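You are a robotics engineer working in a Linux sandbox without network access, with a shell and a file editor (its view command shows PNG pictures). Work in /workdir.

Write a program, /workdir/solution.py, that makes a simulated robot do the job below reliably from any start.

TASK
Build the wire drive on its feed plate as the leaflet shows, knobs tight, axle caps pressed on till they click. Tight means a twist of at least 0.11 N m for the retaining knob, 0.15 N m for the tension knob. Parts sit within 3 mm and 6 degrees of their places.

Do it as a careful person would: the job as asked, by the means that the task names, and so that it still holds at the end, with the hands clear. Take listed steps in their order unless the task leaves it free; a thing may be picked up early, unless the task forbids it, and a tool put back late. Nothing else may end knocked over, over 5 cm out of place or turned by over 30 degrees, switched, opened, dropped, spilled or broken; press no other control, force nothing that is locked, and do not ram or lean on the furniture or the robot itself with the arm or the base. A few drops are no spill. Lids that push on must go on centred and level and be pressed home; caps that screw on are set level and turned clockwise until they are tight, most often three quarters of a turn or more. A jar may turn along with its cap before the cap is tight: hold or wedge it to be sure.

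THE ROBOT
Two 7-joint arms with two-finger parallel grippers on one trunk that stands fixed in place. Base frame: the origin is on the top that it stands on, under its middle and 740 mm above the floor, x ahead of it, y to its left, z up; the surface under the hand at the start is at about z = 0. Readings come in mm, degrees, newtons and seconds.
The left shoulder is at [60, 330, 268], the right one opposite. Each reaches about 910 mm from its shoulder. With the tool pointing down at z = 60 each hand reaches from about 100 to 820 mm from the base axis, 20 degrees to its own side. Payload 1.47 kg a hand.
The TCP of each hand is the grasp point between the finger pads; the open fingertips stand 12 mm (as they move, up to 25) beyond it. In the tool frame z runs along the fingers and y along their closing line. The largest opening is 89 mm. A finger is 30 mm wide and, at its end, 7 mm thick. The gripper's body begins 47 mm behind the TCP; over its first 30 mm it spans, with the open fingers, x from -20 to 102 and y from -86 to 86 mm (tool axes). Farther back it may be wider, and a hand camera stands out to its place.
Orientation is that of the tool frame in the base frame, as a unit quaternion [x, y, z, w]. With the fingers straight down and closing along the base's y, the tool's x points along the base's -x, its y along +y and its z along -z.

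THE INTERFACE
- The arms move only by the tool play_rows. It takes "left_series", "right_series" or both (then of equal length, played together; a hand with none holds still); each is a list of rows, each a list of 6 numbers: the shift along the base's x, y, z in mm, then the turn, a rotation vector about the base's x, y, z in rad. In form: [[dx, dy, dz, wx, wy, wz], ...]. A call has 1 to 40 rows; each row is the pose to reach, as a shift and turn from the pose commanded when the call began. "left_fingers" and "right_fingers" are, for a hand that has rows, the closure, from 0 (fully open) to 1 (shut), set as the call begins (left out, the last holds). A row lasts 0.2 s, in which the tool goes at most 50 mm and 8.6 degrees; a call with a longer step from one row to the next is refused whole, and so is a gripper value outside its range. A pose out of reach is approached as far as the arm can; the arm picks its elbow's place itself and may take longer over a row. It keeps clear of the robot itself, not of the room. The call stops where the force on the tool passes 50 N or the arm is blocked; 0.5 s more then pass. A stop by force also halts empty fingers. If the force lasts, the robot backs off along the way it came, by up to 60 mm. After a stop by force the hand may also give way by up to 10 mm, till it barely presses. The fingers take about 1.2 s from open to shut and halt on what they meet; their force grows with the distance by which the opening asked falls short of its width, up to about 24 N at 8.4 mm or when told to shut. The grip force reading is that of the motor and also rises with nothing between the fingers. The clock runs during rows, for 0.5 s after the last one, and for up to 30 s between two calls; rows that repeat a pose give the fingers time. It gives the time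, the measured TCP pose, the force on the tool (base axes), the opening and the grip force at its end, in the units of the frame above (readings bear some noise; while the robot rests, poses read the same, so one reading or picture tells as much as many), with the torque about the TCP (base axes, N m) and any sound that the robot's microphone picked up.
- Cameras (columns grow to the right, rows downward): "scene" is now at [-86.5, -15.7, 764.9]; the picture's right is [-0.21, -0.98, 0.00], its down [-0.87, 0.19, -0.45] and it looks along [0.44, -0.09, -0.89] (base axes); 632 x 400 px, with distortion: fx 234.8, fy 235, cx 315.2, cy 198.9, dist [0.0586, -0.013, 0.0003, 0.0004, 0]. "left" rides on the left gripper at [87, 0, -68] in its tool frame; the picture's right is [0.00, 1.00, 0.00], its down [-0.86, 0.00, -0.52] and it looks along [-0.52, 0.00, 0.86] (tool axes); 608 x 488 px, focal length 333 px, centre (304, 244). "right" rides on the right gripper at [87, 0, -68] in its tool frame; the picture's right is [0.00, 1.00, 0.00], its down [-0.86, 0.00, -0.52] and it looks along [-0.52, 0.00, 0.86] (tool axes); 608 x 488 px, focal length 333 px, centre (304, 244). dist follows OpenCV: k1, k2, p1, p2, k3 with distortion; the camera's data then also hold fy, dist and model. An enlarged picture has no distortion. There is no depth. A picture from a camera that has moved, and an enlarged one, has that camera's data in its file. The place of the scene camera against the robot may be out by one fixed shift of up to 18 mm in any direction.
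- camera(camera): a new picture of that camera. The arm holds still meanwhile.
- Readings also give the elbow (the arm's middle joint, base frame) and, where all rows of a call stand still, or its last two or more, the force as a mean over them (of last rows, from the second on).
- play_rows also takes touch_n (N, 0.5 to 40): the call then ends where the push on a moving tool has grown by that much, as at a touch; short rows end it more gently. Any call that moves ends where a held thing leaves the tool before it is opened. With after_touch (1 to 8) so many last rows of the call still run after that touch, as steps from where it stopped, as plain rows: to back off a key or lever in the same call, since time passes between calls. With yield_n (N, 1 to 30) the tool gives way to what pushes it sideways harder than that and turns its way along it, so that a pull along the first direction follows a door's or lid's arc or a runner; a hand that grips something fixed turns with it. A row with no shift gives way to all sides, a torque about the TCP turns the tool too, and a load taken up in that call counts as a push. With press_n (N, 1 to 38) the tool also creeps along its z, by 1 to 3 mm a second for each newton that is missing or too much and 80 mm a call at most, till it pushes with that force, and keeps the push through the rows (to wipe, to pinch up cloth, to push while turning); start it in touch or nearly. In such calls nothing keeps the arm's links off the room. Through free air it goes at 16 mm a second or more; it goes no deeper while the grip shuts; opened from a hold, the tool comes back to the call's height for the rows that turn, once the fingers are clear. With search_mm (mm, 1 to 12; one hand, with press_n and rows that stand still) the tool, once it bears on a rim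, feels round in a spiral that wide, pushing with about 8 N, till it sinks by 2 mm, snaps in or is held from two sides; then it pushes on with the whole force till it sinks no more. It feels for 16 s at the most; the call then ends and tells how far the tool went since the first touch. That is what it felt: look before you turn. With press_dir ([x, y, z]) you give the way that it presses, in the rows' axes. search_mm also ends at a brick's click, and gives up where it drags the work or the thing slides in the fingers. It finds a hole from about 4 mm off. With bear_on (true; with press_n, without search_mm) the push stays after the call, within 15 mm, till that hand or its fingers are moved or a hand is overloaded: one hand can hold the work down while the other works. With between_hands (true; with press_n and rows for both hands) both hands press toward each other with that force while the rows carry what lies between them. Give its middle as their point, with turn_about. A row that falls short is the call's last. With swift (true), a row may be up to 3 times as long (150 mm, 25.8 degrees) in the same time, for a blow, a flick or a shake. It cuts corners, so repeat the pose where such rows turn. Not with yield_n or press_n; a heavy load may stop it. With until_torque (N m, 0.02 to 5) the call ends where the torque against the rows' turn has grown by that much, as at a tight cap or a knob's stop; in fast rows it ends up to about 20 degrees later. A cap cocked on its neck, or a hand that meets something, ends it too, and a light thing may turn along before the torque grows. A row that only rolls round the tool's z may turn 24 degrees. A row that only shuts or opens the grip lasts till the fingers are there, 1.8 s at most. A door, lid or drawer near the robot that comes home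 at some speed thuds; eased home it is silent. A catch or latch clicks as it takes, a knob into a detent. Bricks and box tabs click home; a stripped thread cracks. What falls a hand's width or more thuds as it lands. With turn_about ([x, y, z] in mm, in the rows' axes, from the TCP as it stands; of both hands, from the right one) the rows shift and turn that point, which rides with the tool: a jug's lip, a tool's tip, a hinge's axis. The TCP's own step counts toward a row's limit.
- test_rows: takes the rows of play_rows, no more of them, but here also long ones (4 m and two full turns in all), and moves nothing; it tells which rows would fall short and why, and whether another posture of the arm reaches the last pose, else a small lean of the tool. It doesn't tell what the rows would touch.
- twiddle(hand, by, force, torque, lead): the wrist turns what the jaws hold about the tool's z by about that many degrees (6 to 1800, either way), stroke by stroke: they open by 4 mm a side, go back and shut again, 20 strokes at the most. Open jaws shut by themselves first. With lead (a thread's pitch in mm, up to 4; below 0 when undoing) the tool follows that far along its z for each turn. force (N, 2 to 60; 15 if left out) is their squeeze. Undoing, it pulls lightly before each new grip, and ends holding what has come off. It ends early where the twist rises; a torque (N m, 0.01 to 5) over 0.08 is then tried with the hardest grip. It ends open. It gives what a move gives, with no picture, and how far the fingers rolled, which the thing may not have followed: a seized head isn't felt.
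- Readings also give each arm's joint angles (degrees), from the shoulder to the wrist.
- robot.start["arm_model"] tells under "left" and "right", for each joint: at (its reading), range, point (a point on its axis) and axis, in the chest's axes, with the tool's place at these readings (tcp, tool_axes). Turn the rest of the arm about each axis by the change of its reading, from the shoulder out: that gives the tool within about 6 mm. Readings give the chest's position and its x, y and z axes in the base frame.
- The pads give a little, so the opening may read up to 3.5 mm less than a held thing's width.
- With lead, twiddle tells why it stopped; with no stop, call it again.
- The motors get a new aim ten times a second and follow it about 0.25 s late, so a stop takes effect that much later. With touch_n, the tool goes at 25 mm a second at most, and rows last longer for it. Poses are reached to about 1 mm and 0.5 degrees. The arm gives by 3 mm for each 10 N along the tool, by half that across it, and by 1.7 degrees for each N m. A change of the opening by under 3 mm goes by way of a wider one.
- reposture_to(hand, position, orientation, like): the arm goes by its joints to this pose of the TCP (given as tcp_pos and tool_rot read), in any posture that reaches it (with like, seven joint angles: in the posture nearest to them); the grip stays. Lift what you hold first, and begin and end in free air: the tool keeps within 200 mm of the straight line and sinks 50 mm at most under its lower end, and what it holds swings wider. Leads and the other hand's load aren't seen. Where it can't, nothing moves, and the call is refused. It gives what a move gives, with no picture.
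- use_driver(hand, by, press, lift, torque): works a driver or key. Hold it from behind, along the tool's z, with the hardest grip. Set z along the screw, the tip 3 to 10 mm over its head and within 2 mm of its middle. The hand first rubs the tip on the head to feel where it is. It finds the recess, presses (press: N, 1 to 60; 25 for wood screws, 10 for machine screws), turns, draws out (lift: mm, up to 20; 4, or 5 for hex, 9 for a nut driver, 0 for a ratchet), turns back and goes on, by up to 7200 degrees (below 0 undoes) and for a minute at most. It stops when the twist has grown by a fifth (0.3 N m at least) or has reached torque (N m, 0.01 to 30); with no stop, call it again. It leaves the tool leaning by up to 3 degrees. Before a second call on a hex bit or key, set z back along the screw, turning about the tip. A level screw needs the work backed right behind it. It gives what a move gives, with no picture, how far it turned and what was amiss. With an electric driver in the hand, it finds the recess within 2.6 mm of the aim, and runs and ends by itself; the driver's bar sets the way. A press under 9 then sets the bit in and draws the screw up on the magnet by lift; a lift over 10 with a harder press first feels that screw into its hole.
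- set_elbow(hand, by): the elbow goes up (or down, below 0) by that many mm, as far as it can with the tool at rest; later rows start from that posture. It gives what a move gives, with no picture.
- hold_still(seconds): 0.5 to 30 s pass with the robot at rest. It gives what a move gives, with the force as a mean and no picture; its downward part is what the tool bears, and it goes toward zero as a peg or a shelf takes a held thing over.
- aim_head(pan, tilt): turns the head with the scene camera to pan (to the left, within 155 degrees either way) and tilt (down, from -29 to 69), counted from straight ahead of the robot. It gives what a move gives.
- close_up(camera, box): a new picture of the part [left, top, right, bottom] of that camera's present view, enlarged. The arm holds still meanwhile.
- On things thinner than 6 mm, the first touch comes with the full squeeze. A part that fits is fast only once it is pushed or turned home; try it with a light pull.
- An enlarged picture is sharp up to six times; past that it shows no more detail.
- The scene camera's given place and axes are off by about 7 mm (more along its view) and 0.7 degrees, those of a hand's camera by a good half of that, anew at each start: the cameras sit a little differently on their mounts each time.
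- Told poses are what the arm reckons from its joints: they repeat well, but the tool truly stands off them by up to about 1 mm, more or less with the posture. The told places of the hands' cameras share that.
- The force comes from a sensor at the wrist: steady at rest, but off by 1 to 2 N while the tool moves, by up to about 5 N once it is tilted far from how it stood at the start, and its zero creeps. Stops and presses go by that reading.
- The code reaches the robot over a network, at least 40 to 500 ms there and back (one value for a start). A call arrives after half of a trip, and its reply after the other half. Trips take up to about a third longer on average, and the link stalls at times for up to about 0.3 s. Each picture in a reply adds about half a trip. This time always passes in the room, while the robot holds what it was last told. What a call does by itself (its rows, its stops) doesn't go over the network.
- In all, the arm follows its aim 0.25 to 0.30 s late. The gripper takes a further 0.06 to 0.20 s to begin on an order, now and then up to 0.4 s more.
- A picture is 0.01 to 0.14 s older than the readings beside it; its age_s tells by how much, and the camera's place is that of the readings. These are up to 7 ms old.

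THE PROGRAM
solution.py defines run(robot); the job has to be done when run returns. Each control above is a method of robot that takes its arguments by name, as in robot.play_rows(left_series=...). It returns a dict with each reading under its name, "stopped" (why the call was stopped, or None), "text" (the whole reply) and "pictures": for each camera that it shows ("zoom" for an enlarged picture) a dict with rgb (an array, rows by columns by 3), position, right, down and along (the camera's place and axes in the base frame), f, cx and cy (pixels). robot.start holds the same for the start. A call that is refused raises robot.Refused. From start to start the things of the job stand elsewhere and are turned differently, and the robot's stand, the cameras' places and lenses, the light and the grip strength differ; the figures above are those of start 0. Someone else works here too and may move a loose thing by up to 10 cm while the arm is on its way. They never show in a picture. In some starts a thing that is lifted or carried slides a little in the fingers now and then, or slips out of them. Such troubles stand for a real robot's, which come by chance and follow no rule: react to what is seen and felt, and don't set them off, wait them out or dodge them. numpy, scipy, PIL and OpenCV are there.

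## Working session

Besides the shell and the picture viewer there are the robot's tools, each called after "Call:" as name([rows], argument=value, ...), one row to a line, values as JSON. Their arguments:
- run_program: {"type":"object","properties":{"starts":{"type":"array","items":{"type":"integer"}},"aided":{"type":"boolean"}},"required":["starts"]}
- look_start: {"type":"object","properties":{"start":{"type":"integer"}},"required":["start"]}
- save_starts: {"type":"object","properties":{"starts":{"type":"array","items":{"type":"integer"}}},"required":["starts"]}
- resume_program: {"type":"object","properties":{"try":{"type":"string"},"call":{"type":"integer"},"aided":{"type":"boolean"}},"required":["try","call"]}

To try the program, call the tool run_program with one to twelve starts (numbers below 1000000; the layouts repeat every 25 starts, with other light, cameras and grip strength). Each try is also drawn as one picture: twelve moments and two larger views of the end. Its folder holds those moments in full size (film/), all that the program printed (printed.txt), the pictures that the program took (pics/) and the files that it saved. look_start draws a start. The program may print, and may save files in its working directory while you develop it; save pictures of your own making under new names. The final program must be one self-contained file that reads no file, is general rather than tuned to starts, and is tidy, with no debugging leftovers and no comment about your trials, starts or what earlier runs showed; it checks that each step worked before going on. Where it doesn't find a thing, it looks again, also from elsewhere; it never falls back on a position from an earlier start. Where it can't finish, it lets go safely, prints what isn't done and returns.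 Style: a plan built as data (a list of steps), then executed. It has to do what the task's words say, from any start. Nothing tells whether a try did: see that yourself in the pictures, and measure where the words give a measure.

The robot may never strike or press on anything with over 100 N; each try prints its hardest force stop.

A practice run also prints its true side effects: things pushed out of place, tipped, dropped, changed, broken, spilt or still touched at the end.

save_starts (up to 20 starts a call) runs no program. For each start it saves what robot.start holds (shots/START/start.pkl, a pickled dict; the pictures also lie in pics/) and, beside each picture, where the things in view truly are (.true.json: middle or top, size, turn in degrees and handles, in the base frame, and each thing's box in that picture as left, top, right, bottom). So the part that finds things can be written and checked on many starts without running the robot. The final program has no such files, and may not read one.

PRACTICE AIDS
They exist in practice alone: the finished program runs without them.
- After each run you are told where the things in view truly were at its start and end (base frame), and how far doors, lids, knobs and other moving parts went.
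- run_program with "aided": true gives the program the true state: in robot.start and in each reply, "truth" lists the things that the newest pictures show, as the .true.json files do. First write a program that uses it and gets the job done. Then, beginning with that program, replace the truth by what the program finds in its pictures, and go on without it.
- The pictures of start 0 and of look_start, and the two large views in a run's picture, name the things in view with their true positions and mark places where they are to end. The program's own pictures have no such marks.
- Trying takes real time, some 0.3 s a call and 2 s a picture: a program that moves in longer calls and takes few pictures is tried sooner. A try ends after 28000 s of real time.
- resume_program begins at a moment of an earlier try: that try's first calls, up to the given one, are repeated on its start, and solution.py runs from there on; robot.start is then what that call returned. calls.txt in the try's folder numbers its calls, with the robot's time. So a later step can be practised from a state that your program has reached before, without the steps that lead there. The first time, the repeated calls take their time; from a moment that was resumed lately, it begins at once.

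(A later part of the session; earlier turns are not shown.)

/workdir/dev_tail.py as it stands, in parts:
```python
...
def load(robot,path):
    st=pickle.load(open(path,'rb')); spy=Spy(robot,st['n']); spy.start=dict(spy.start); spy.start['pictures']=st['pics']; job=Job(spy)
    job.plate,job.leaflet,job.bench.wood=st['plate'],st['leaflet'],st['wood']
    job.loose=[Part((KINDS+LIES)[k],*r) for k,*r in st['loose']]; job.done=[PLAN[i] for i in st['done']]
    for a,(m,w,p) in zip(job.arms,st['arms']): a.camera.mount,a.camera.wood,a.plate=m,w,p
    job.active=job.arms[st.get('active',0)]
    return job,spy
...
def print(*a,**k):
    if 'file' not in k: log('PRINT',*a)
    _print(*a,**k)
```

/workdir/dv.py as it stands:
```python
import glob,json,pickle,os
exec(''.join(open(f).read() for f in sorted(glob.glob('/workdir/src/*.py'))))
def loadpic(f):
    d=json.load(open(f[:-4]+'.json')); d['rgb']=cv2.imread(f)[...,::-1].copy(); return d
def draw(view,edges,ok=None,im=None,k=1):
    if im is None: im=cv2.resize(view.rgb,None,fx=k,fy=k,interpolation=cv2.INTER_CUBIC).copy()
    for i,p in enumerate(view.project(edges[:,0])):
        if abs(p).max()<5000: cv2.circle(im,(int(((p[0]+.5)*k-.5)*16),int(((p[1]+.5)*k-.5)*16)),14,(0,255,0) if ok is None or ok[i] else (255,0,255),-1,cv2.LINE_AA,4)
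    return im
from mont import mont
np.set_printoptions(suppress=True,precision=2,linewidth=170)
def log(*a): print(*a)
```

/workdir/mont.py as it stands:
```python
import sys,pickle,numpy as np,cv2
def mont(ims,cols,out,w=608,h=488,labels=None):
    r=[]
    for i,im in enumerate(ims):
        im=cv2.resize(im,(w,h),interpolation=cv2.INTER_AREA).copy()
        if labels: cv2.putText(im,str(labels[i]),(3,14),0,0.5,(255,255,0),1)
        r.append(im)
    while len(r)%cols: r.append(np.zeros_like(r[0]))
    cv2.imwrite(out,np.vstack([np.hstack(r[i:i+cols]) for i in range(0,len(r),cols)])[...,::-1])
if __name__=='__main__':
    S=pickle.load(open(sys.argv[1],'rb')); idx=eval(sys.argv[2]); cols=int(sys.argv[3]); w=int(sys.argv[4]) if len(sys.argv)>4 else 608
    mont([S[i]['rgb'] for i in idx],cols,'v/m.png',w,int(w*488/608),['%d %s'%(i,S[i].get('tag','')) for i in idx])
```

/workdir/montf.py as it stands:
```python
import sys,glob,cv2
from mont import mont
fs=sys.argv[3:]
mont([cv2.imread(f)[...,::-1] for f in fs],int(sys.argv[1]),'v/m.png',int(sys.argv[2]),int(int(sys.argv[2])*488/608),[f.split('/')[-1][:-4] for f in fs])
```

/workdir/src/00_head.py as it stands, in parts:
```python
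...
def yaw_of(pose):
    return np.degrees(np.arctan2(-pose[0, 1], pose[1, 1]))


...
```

View /workdir/v/m.png

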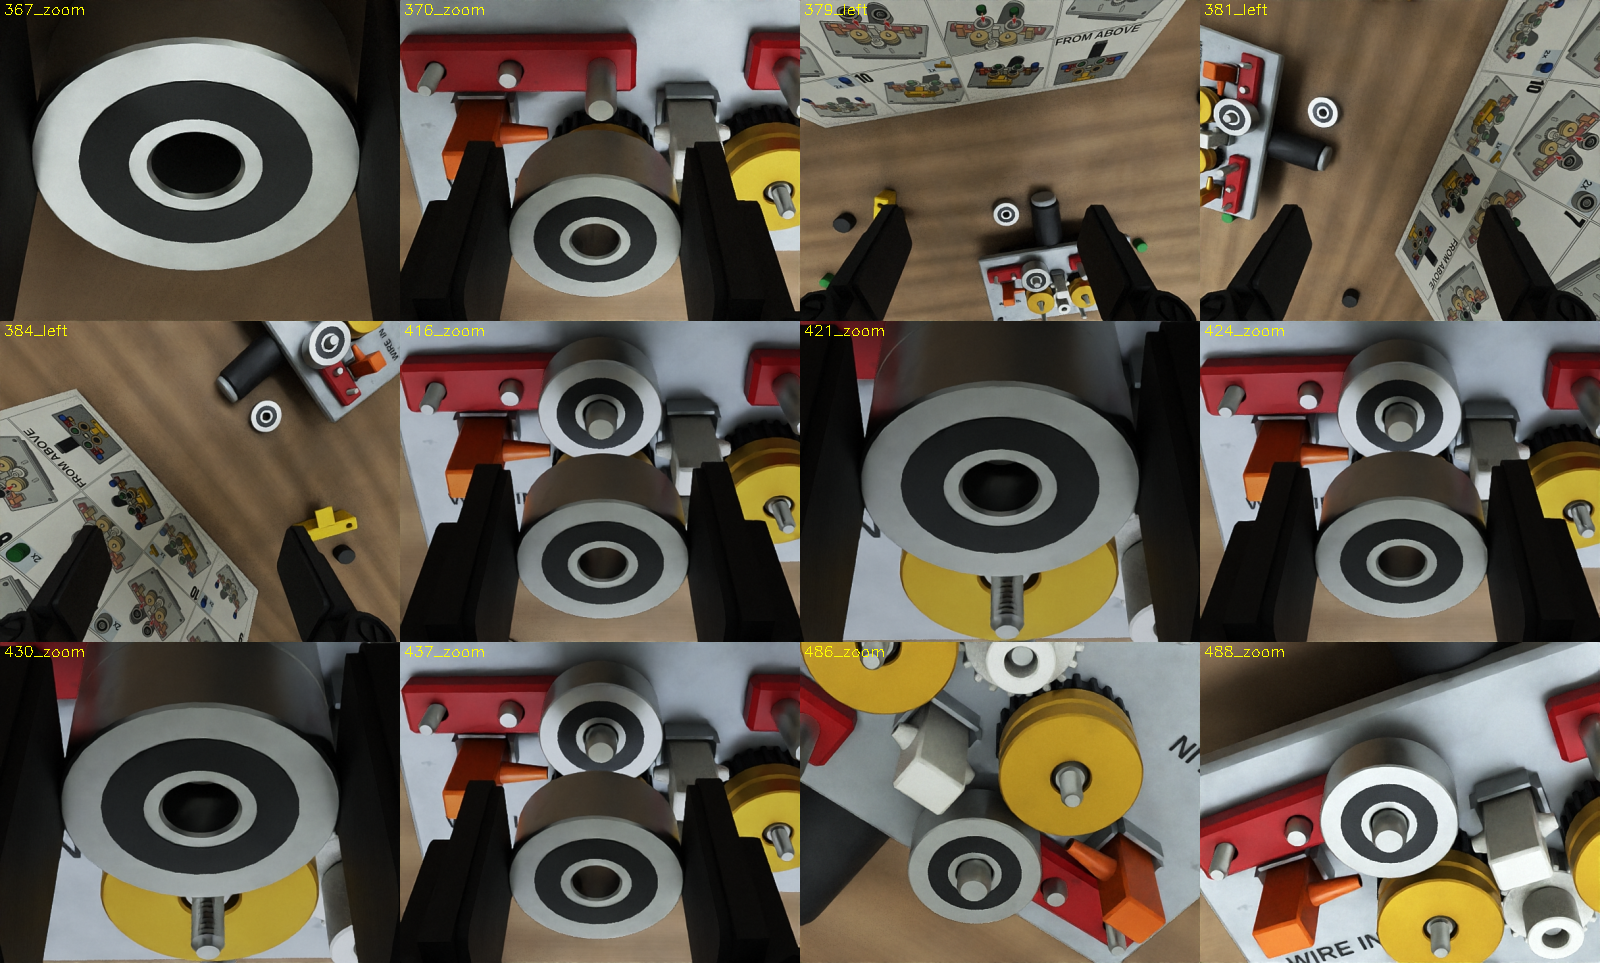

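```bash
cd /workdir && cat src/40_arm.py; cat src/50_plan.py
```

```text
# ---------------------------------------------------------------- the arms

DOWN = turn("y", 180)
ROW_SHIFT, ROW_TURN, ROW_ROLL, MAX_ROWS, SETTLING_ROWS = 44.0, 7.8, 22.0, 40, 2
ROLL_LIMIT = 155.0
SHOULDER_HEIGHT, WRIST_LENGTH, WRIST_OFFSET = 268.0, 247.0, 76.0
SHORTEST_SPAN, LONGEST_SPAN = 138.0, 642.0      # from the shoulder to the wrist's bend
WRIST_ROOM = 125.0                              # what the wrist's housings need round the tool's axis
NEAREST, FARTHEST = 200.0, 670.0                # of the wrist from the shoulder's axis, for a look from above
TRAVEL_HEIGHT = 145.0                           # of the TCP of an empty hand
RELAXING_HEIGHT = 260.0
ROLL_RANGE = (30.0, 330.0)
ROUTE_MARGIN = 15.0
MAX_SLANT = 0.65
PARK = (165, 500, 330, 180, 0, 0)      # so far round that its elbow and shoulder leave the middle free


class Setback(Exception):
    """Something did not go as planned; the step may be tried again."""


class Impasse(Exception):
    """The job cannot go on."""


class Obstructed(Setback):
    """The hand did not get where it was sent."""


class OutOfReach(Obstructed):
    """The arm cannot go where it was asked to."""


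class Missing(Setback):
    def __init__(self, part):
        super().__init__(f"the {part.kind.name} is not where it was")
        self.part = part


def thinned(poses, count):
    return [poses[index] for index in np.unique(np.linspace(0, len(poses) - 1, count).round().astype(int))]


@functools.cache
def hand_skin(opening):
    solids = fingers(opening)
    return np.concatenate([solid.skin(3.5 if index % 5 < 2 else 7.0) for index, solid in enumerate(solids)]
                          + [solid.skin(14.0) for solid in HAND_BODY])


def spread_over(poses, points):
    """The points in each of the poses."""
    poses = np.asarray(poses)
    return points @ poses[:, :3, :3].transpose(0, 2, 1) + poses[:, None, :3, 3]


def drawn_back(pose, rise):
    """The tool's pose so much higher on its way down, which is along the fingers unless they lean far."""
    slant = pose[:2, 2] / pose[2, 2]
    return frame((*slant * rise / max(1.0, np.linalg.norm(slant) / MAX_SLANT), rise)) @ pose


def hovering(pose, z=TRAVEL_HEIGHT):
    return drawn_back(pose, max(0.0, z - pose[2, 3]))


def straight(start, goal, step):
    """Poses on the straight way to the goal."""
    shift = goal[:3, 3] - start[:3, 3]
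    spin = Rotation.from_matrix(goal[:3, :3] @ start[:3, :3].T).as_rotvec()
    count = max(1, int(np.ceil(max(np.linalg.norm(shift) / step, np.degrees(np.linalg.norm(spin)) / ROW_TURN))))
    return [frame(start[:3, 3] + shift * share, Rotation.from_rotvec(spin * share).as_matrix() @ start[:3, :3])
            for share in np.linspace(0, 1, count + 1)[1:]]


def wrist_of(pose):
    return pose[:2, 3] - WRIST_LENGTH * pose[:2, 2]


class Arm:
    def __init__(self, robot, side, readings):
        self.robot, self.side, self.readings = robot, side, readings
        self.sign = 1 if side == "left" else -1
        self.shoulder = SHOULDERS[side]
        self.camera = Camera()
        self.plate = None              # the plate's pose as this arm reckons it
        self.refused = []              # poses that proved out of reach
        self.misses = 0                # how often the part of this step has not gone home in this hand
        self.sounds = []
        self.offset = np.zeros(3)      # from the TCP as it is read to the TCP as the camera's place has it

    def reading(self, name):
        return np.asarray(self.readings[f"{self.side}_{name}"], float)

    @property
    def pose(self):
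        return frame(self.reading("tcp_pos") + self.offset, Rotation.from_quat(self.reading("tool_rot")).as_matrix())

    @property
    def opening(self):
        return float(self.reading("grip_width"))

    @property
    def parked(self):
        return np.linalg.norm((self.pose - self.unpolar(PARK))[:3, 3]) < 20

    @property
    def twisted(self):
        return abs(self.reading("joint angles")[2]) > 40 or self.flipped

    @property
    def flipped(self):
        """Whether the wrist has gone over to its other side, where it soon meets its stops."""
        angles = self.reading("joint angles")
        return angles[5] < 0 or abs(angles[4]) > 100

    @property
    def clicked(self):
        """Whether a cap was heard to snap on, and not to pop off again."""
        return self.sounds[-1:] == ["snap"]

    def call(self, control, **arguments):
        try:
            reply = getattr(self.robot, control)(**arguments)
        except self.robot.Refused as refusal:
            raise OutOfReach(f"{control} was refused: {refusal}") from None
        self.readings.update(reply)
        self.sounds += re.findall("snap|pop", str(reply.get("heard", "")))
        return reply

    def polar(self, pose):
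        """A pose as this arm sees it: bearing (outward), radius, height, roll of the wrist, and two leans."""
        x, y = pose[:2, 3] - self.shoulder
        bearing = np.degrees(np.arctan2(y, x))
        yaw, side_lean, lean = Rotation.from_matrix((pose @ DOWN)[:3, :3]).as_euler("ZXY", degrees=True)
        roll = self.sign * (yaw - bearing) % 360
        return np.array([self.sign * bearing, np.hypot(x, y), pose[2, 3], roll, side_lean, lean])

    def unpolar(self, values):
        bearing, radius, z, roll, side_lean, lean = values
        return (flat(*self.shoulder, z, self.sign * bearing) @ flat(radius, 0, 0, self.sign * roll)
                @ turn("x", side_lean) @ turn("y", lean) @ DOWN)

    def span(self, pose):
        x, y, z = apply(np.linalg.inv(pose), (*self.shoulder, SHOULDER_HEIGHT))
        return np.hypot(np.hypot(x, y) - WRIST_OFFSET, z + WRIST_LENGTH)

    def strain(self, pose):
        """A cost that is low for a comfortable pose, rises near the arm's limits and is infinite beyond them."""
        own = np.linalg.norm(wrist_of(pose) - self.shoulder)
        other = np.linalg.norm(wrist_of(pose) - self.shoulder * (1, -1))
        roll = self.sign * (yaw_of(pose) - np.degrees(np.arctan2(*(pose[:2, 3] - self.shoulder)[::-1]))) % 360
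        outward = pose[:2, 2] @ (wrist_of(pose) - self.shoulder) / own
        bend_height = pose[2, 3] - WRIST_LENGTH * pose[2, 2] - WRIST_OFFSET * outward
        slack = np.array([self.span(pose) - SHORTEST_SPAN, LONGEST_SPAN - max(map(self.span, (pose, hovering(pose)))),
                          own - 155, other - 130, 2 * (roll - ROLL_RANGE[0]), 2 * (ROLL_RANGE[1] - roll),
                          2 * (bend_height - 105)])
        cost = np.inf if slack.min() < 0 else np.exp(-slack / 30) @ (2, 1, 1, 8, 1, 1, 1) + own / 1000
        for refused in self.refused:
            apart = np.linalg.norm(wrist_of(refused) - wrist_of(pose)) + abs(refused[2, 3] - pose[2, 3])
            turned = abs(wrap(yaw_of(refused) - yaw_of(pose)))
            likeness = np.exp(-(apart / 40) ** 2) * (1 + 4 * np.exp(-(turned / 45) ** 2))
            cost += np.inf if apart < 8 and turned < 15 else likeness
        return float(cost)

    @contextlib.contextmanager
    def bound_for(self, pose):
        """Notes the pose as one to shun if the hand fails to get there."""
        try:
            yield
        except Obstructed:
            self.refused.append(pose)
            raise

    def easiest(self, options):
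        return min(((cost + self.strain(pose), pose) for cost, pose in options), key=lambda pair: pair[0],
                   default=(np.inf, None))

    def arc(self, start, goal):
        """Poses from start to goal that go round the shoulder and never wind the wrist past its stop."""
        a, b = self.polar(start), self.polar(goal)
        change = b - a
        shift = np.linalg.norm([np.radians(change[0]) * max(a[1], b[1]), change[1], change[2]])
        angle = abs(change[0] + change[3]) + np.hypot(change[4], change[5])
        count = int(np.ceil(max(shift / ROW_SHIFT, angle / ROW_TURN)))
        return [self.unpolar(a + change * (index + 1) / count) for index in range(count)]

    def within_reach(self, pose):
        values = self.polar(pose)
        radius = np.linalg.norm(wrist_of(pose) - self.shoulder)
        values[1] += np.clip(radius, NEAREST, FARTHEST) - radius
        return self.unpolar(values)

    def over(self, place, height, roll, aside):
        """An upright pose so high over this place and so far from it towards the camera's side."""
        pose = self.unpolar((self.polar(frame(place) @ DOWN)[0], 0, 0, roll, 0, 0))
        pose[:3, 3] = place + aside * pose[:3, 0] + (0, 0, height)
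        return self.within_reach(pose)

    def backed(self, pose, length):
        """The pose shifted towards the open space in front of the robot."""
        way = (self.unpolar((-35, 400, 0, 0, 0, 0)) - pose)[:3, 3] * (1, 1, 0)
        return frame(way * min(1.0, length / (np.linalg.norm(way) + 1e-9))) @ pose

    @staticmethod
    def gap(poses, solids, opening):
        skin = np.concatenate([solid.skin(16.0) for solid in HAND_BODY + fingers(opening)])
        return distance(solids, spread_over(poses, skin), 60.0).min()

    def routes(self, start, goal, solids, opening):
        """Arcs that keep the hand off the solids, each with its least gap; some back into the open before they turn."""
        margin = min(ROUTE_MARGIN, self.gap([start, goal], solids, opening) - 2)
        for first, last in sorted(itertools.product((0, 70, 150), repeat=2), key=sum):
            stops = [start, self.backed(start, first), self.backed(goal, last), goal]
            path = [pose for a, b in zip(stops, stops[1:]) if not np.allclose(a, b)
                    for pose in self.arc(a, b)] or [goal]
            if (gap := self.gap(path, solids, opening)) > margin:
                yield path, gap

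    def shoulder_solid(self):
        """The housing that stands out sideways from the shoulder."""
        return box(-62, 62, 0, -125 * self.sign, 195, 345).at(flat(*self.shoulder, 0, self.sign * PARK[0]))

    def relax(self):
        """Stands the hand upright, high up, with the wrist unflipped and the elbow in line with shoulder and hand."""
        if self.pose[2, 3] < RELAXING_HEIGHT:
            with contextlib.suppress(OutOfReach):
                self.move(at_height(self.pose, RELAXING_HEIGHT))
        angles, (bearing, radius, z, roll, _, _) = self.reading("joint angles"), self.polar(self.pose)
        roll = np.clip(roll, *ROLL_RANGE)
        goal = self.within_reach(self.unpolar((bearing, radius, z, roll, 0, 0)))
        with contextlib.suppress(OutOfReach):
            self.call("reposture_to", hand=self.side, position=list(goal[:3, 3]),
                      orientation=list(Rotation.from_matrix(goal[:3, :3]).as_quat()),
                      like=[-bearing, angles[1], 0, angles[3], 0, abs(angles[5]), roll - 180])

    def rows(self, poses):
        """The poses as shifts and turns from here; a turn goes on growing past the half circle."""
        here, spin, rows = self.pose, np.zeros(3), []
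        for pose in poses:
            short = Rotation.from_matrix(pose[:3, :3] @ here[:3, :3].T).as_rotvec()
            spin = min(short, short * (1 - 2 * np.pi / max(np.linalg.norm(short), 0.1)),
                       key=lambda other: np.linalg.norm(other - spin))
            rows.append([*map(float, pose[:3, 3] - here[:3, 3]), *map(float, spin)])
        return {f"{self.side}_series": rows}

    def reaches(self, poses):
        return "fall short" not in self.robot.test_rows(**self.rows(thinned(poses, MAX_ROWS)))["text"]

    def play(self, poses, opening=None, **options):
        """Moves through the poses, and tells why it was stopped, if it was."""
        if opening is not None:
            options[f"{self.side}_fingers"] = float(np.clip(1 - opening / FULL_OPENING, 0, 1))
        return self.call("play_rows", **self.rows(poses), **options)["stopped"]

    def follow(self, path, opening=None):
        path = path + SETTLING_ROWS * path[-1:]
        for poses in np.array_split(path, -(-len(path) // MAX_ROWS)):
            if stopped := self.play(poses, opening):
                raise Obstructed(f"the {self.side} hand was stopped: {stopped}")
            if np.linalg.norm(self.pose[:3, 3] - poses[-1][:3, 3]) > 3 and "out of reach" in self.readings["text"]:
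                raise OutOfReach(f"the {self.side} hand fell short")

    def move(self, goal, opening=None, step=ROW_SHIFT):
        self.follow(straight(self.pose, goal, step), opening)

    def settle(self, goal):
        """Goes to a pose close by, in several moves if the arm sticks."""
        for _ in range(3):
            if np.linalg.norm((self.pose - goal)[:3, 3]) > 0.6:
                self.move(goal)

    def rise(self, goal):
        """Goes up to this pose or, where the arm cannot, to one as high that lies farther out in the open."""
        try:
            self.move(goal, step=22)
        except OutOfReach:
            ways_out = (straight(self.pose, self.backed(goal, length), 22) for length in (30, 60, 120))
            if not (path := next(filter(self.reaches, ways_out), None)):
                raise
            self.follow(path)
        if self.flipped:
            self.relax()

    def feel(self, goal, force, step=5.0):
        """Moves straight to the goal unless the hand meets something, and tells whether it did."""
        stopped = self.play(straight(self.pose, goal, step), touch_n=force)
        if stopped and "as much as was asked" not in stopped:
            raise Obstructed(f"the {self.side} hand was stopped: {stopped}")
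        return bool(stopped)

    def search(self):
        """Feels round for the hole, then takes the push off again."""
        self.play([self.pose], press_n=10, search_mm=4, press_dir=[0, 0, -1])
        self.move(raised(self.pose, 0.5))

    def stroke(self, place, way, opening, most=360.0):
        """Sets the fingers and rolls the upright hand about this place, clockwise for a `way` of 1. Tells how far."""
        sweep = np.clip(ROLL_LIMIT + way * self.sign * self.reading("joint angles")[6], 0, most)
        yaw, angles = yaw_of(self.pose), np.linspace(0, sweep, int(sweep // ROW_ROLL) + 2)
        if stopped := self.play([flat(*place, yaw - way * angle) @ DOWN for angle in (0, *angles)], opening):
            raise Obstructed(f"the {self.side} hand was stopped: {stopped}")
        return sweep

    def set_fingers(self, opening):
        self.play([self.pose], opening)

    def view(self, picture):
        view = View(picture, self.camera, self.opening)
        self.offset = view.tool[:3, 3] - self.reading("tcp_pos")
        return view

    def look(self):
        return self.view(self.robot.camera(camera=self.side)["pictures"][self.side])

    def look_at(self, points, border):
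        """An enlarged picture of these points and `border` mm round them."""
        eye = self.pose @ CAMERA_IN_TOOL @ twist(self.camera.mount)
        local = apply(np.linalg.inv(eye), points)
        picture = self.robot.start["pictures"][self.side]
        size = np.array(np.shape(picture["rgb"])[1::-1], float)
        pixels = (picture["cx"], picture["cy"]) + picture["f"] * local[:, :2] / local[:, 2:]
        half = (np.ptp(pixels, axis=0) / 2 + border * picture["f"] / local[:, 2].min()) / size
        half = np.clip(half.max(), 1 / 12, 1 / 2) * size
        middle = np.clip((pixels.min(0) + pixels.max(0)) / 2, half, size - half)
        reply = self.robot.close_up(camera=self.side, box=[*map(float, middle - half), *map(float, middle + half)])
        return self.view(reply["pictures"]["zoom"])


# ---------------------------------------------------------------- the plan

@dataclass(eq=False)
class Step:
    """One part to fit. Heights are above the plate."""
    picture: int           # its number in the leaflet
    kind: Kind
    seat: np.ndarray       # in the plate's frame
    entry: float           # where the part's underside first meets its pin or socket
    on_axle: bool = False  # the seat moves with the play of a lever
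    click: bool = False
    torque: float = 0.0    # N m
    thread: float = 0.0    # how far above its seat it rests before it is turned

    @property
    def name(self):
        side = {-1: " on the wire-in side", 0: "", 1: " on the torch side"}[int(np.sign(self.seat[0, 3]))]
        return f"step {self.picture}: {self.kind.name}{side}"


def pair(picture, kind, place, z, entry, **finish):
    return [Step(picture, kind, flat(side * place[0], place[1], z, 90 + 90 * side), entry, **finish)
            for side in (-1, 1)]


PLAN = [*pair(2, LEVER, PIVOT, 0, 21.8),
        Step(3, INLET, flat(-OUTER_SOCKET, WIRE_LINE, 0, 0), 10),
        Step(3, CENTRE, flat(0, WIRE_LINE, 0, 0), 10),
        Step(3, OUTLET, flat(OUTER_SOCKET, WIRE_LINE, 0, 180), 10),
        *pair(4, GEAR, SHAFT, 0, 36.2),
        Step(4, PINION, flat(*MOTOR_SHAFT, 0), 19.6),
        *pair(5, DRIVE_ROLLER, SHAFT, 10, 36.2),
        *pair(6, PRESSURE_ROLLER, AXLE, 10, 34, on_axle=True),
        *pair(7, CAP, AXLE, 27, 34, on_axle=True, click=True),
        *pair(8, RETAINING_KNOB, SHAFT, 26, 36.2, torque=0.11, thread=6.2),
        *pair(9, TENSION_KNOB, STUD, 10, 21.8, torque=0.15, thread=6.2),
        Step(10, GUARD, flat(0, GUARD_PIN[1], 0), 17.7)]
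```

```bash
cd /workdir && P=runs/049_start33/pics; python3 montf.py 3 530 $P/394_right.png $P/397_right.png $P/399_right.png $P/000_scene.png runs/049_start33/film/04_915s.png $P/479_right.png; cat $P/394_right.json | head -c 900; echo; grep -n "KEEP_OUT\|HAND_BODY\|ROBOT_SOLIDS\|LEAFLET_SOLIDS\|RELEASE_GAP *[,=]" -A2 src/0*.py src/1*.py src/2*.py src/45*.py | head -70
```

```text
{"position": [802.6, -365.3, 318.8], "right": [-0.0498, -0.9988, -0.0003], "down": [-0.9578, 0.0476, 0.2835], "along": [-0.2832, 0.0144, -0.959], "f": 332.8, "cx": 304.0, "cy": 244.0, "age_s": 0.029}
src/05_solids.py:102:HAND_BODY = [box(-28, 28, -60, 60, -150, -47), box(20, 103, -26, 26, -110, -47), post(50, -260, -150)]
src/05_solids.py-103-
src/05_solids.py-104-
--
src/20_parts.py:116:LEAFLET_SOLIDS = [box(-LEAFLET_HALF_WIDTH, LEAFLET_HALF_WIDTH, 0, 305, -8, 0).at(turn("x", 60)),
src/20_parts.py-117-                  box(-LEAFLET_HALF_WIDTH, LEAFLET_HALF_WIDTH, 40, 170, 0, 70),
src/20_parts.py-118-                  box(-LEAFLET_HALF_WIDTH, LEAFLET_HALF_WIDTH, 0, 180, 0, 3)]
--
src/20_parts.py:120:ROBOT_SOLIDS = ([post(radius, 0, top, *place) for place in SHOULDERS.values() for radius, top in ((64, 12), (50, 330))]
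src/20_parts.py-121-                + [post(51, 0, 60), box(-90, 35, -28, 28, 0, 330)])
src/20_parts.py:122:KEEP_OUT = ([post(radius, low, high, x + ahead, y) for x, y in SHOULDERS.values()
src/20_parts.py:123:             for radius, low, high, ahead in ((69, 37, 90, 13.5), (66, 90, 345, 4))] + ROBOT_SOLIDS[-2:])
--
src/45_grips.py:21:WIDE_GAP, NARROW_GAP, RELEASE_GAP = 4.0, 2.2, 1.7
src/45_grips.py-22-STEEPEST_LEAN = 60
src/45_grips.py-23-LEANS = (0, -7, 7, -14, 14, -20, 20, -26, 26, -33, 33, 45, STEEPEST_LEAN)      # above 0 the camera goes up
```

View /workdir/v/m.png

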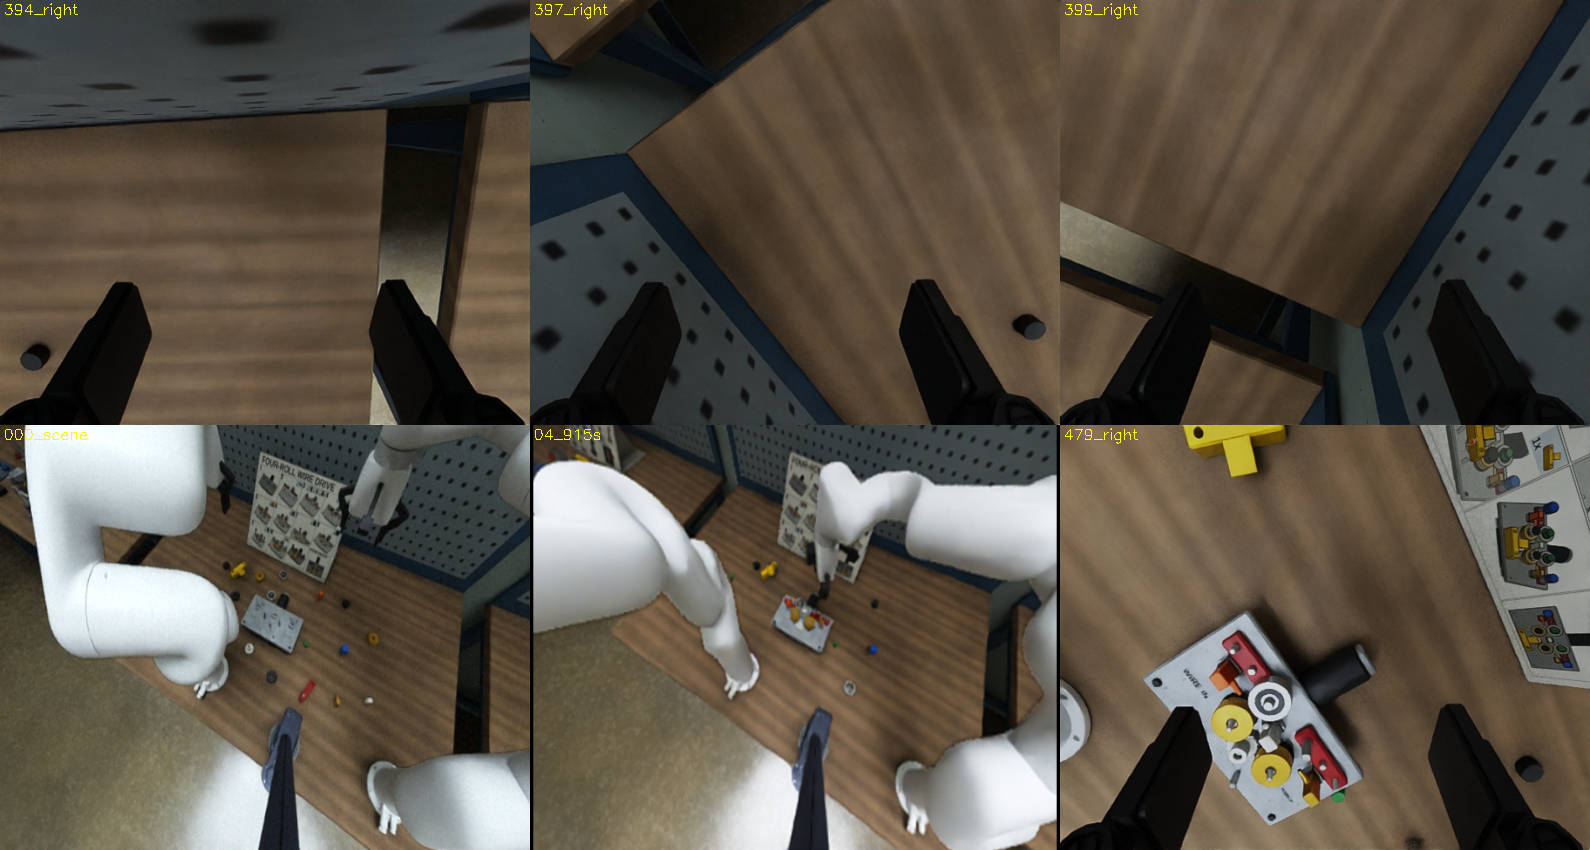

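```bash
cd /workdir && cat t_re.py; ls runs/*/state00.pkl | wc -l; cat > t_w.py <<'E'
from dv import *
seen={}
for f in sorted(glob.glob('runs/*/state00.pkl')):
    st=pickle.load(open(f,'rb'))
    if 'wood' not in st: continue
    n=int(f.split('start')[1].split('/')[0])
    seen[n]=(f,st)
ims=[]
for n,(f,st) in sorted(seen.items()):
    w=st['wood']; xs=np.arange(w.shape[0])*4-100
    cnt=w.sum(1); far=xs[np.flatnonzero(cnt>25)[-1]]; far2=xs[np.flatnonzero(cnt>0)[-1]]
    pl=st['plate']; print(n,pl[:2,3].round(),round(yaw_of(pl),1),'far',far,far2,'rel',round(far-pl[0,3]),'leaf',None if st['leaflet'] is None else (st['leaflet'][:2,3]-pl[:2,3]).round(), cnt[(far+100)//4-4:(far+100)//4+5])
    ims.append(cv2.resize(w[::-1,::-1].astype(np.uint8)*255,(400,200)))
while len(ims)%4: ims.append(ims[0]*0)
cv2.imwrite('v/m.png',np.vstack([np.hstack(ims[i:i+4]) for i in range(0,min(len(ims),20),4)]))
E
python3 t_w.py
```

```text
from sv import *
import dv,time
def pics(run): return sorted((f for f in glob.glob(f'/workdir/runs/{run}/pics/*.png') if '/000_' not in f),key=lambda f:int(os.path.basename(f).split('_')[0]))
def num(f): return int(os.path.basename(f).split('_')[0])
def side_of(f,job=None):
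    return 'right' in os.path.basename(f)
def rebuild(run):
    """job state after the survey, from the pictures of a final-build run"""
    st={'pics':{s:loadpic(f'/workdir/runs/{run}/pics/000_{s}.png') for s in('left','right')}}
    job=Job(Fake(st)); fs=pics(run)
    fs=fs[:next(i for i,f in enumerate(fs) if 'zoom' in f)-1]
    vs=[View(loadpic(f),job.arms[side_of(f)].camera) for f in fs]
    job.plate=find_plate(vs[:8])
    for v in vs[:8]: job.bench.add(v)
    job.leaflet=job.bench.find_leaflet(job.plate)
    for arm in job.arms:
        cv=[v for v in vs[8:] if v.camera is arm.camera and abs(v.tool[2,3]-165)<5]
        if r:=calibrate(cv,job.plate): arm.camera.mount,arm.plate=r; job.plate=arm.plate
    job.take_stock(vs)
    return job,vs
if __name__=='__main__':
    import sys
    for run in sys.argv[1:]:
        job,vs=rebuild(run)
        print(run,len(vs),len(job.loose),[(p.kind.name[-6:],p.place[:2].round().tolist(),round(yaw_of(p.pose)),round(p.score,2)) for p in job.loose if p.kind in BARS])
        st=dict(pics=job.robot.start['pictures'],plate=job.plate,leaflet=job.leaflet,wood=job.bench.wood,loose=[(KINDS.index(p.kind),p.pose,p.score,p.nose) for p in job.loose],done=[],arms=[(a.camera.mount,a.camera.wood,a.plate) for a in job.arms])
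        pickle.dump(st,open(f'/workdir/runs/{run}/state00.pkl','wb'))
64
0 [251. -60.] -89.9 far 772 776 rel 521 leaf [277.  64.] [92 52 51 40 37 14  0  0  0]
1 [300. 288.] -90.0 far 796 812 rel 496 leaf [284.  90.] [36 36 35 34 27 21 17 10  5]
2 [302.  91.] -90.0 far 808 816 rel 506 leaf [275. -65.] [78 66 53 42 28 16  4  0  0]
3 [301. 190.] -89.8 far 800 812 rel 499 leaf [302.  -3.] [49 45 42 36 29 22  8  4  0]
4 [ 251. -160.] -90.1 far 764 764 rel 513 leaf [286. -44.] [82 74 71 68 55  0  0  0  0]
5 [302.  -9.] -90.0 far 808 820 rel 506 leaf [301.  -8.] [80 70 55 43 31 19  8  1  0]
6 [251. 139.] -89.9 far 772 772 rel 521 leaf [281.  53.] [80 75 73 61 49  0  0  0  0]
7 [251. -10.] -90.1 far 768 768 rel 517 leaf [259.  80.] [104 101  75  41  38   0   0   0   0]
8 [301. 188.] -90.0 far 796 812 rel 495 leaf [284.  75.] [43 41 41 36 31 25 18 12  1]
9 [252.  -9.] -90.1 far 764 764 rel 512 leaf [278.  32.] [112 106  61  49  47   0   0   0   0]
10 [302.  -9.] -89.9 far 804 812 rel 502 leaf [296.  31.] [86 78 66 55 41 12  5  0  0]
11 [250.  39.] -90.1 far 764 764 rel 514 leaf [308. -29.] [106 103 100  99  90   0   0   0   0]
12 [300. -11.] -89.8 far 804 816 rel 504 leaf [262. -38.] [85 76 63 51 38 25  6  1  0]
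13 [301. -10.] -89.9 far 808 812 rel 507 leaf [280. -40.] [81 68 57 44 31 11  0  0  0]
14 [300.  -9.] -89.7 far 804 816 rel 504 leaf [283. -48.] [76 71 60 52 38 25 13  2  0]
15 [301.  -9.] -89.9 far 808 816 rel 507 leaf [297.  36.] [79 66 52 41 27 15  2  0  0]
16 [300.  90.] -90.0 far 804 816 rel 504 leaf [278. -57.] [85 75 65 51 38 25 13  3  0]
17 [301. -10.] -90.1 far 804 816 rel 503 leaf [ 280. -100.] [67 64 58 47 37 19  8  1  0]
18 [300. -10.] -89.6 far 804 816 rel 504 leaf [284.  53.] [84 70 59 44 33 18  9  1  0]
19 [299. 290.] -90.1 far 792 816 rel 493 leaf [281. 113.] [37 36 35 35 31 25 19 13  9]
21 [ 251. -160.] -90.2 far 772 804 rel 521 leaf [282.  48.] [100  95  88  75  67   2   0   0   1]
34 [250.  -9.] -89.9 far 776 776 rel 526 leaf [283.  35.] [96 51 48 42 30  0  0  0  0]
37 [301.  -9.] -90.0 far 808 816 rel 507 leaf [259. -26.] [78 64 52 39 27 13  1  0  0]
```

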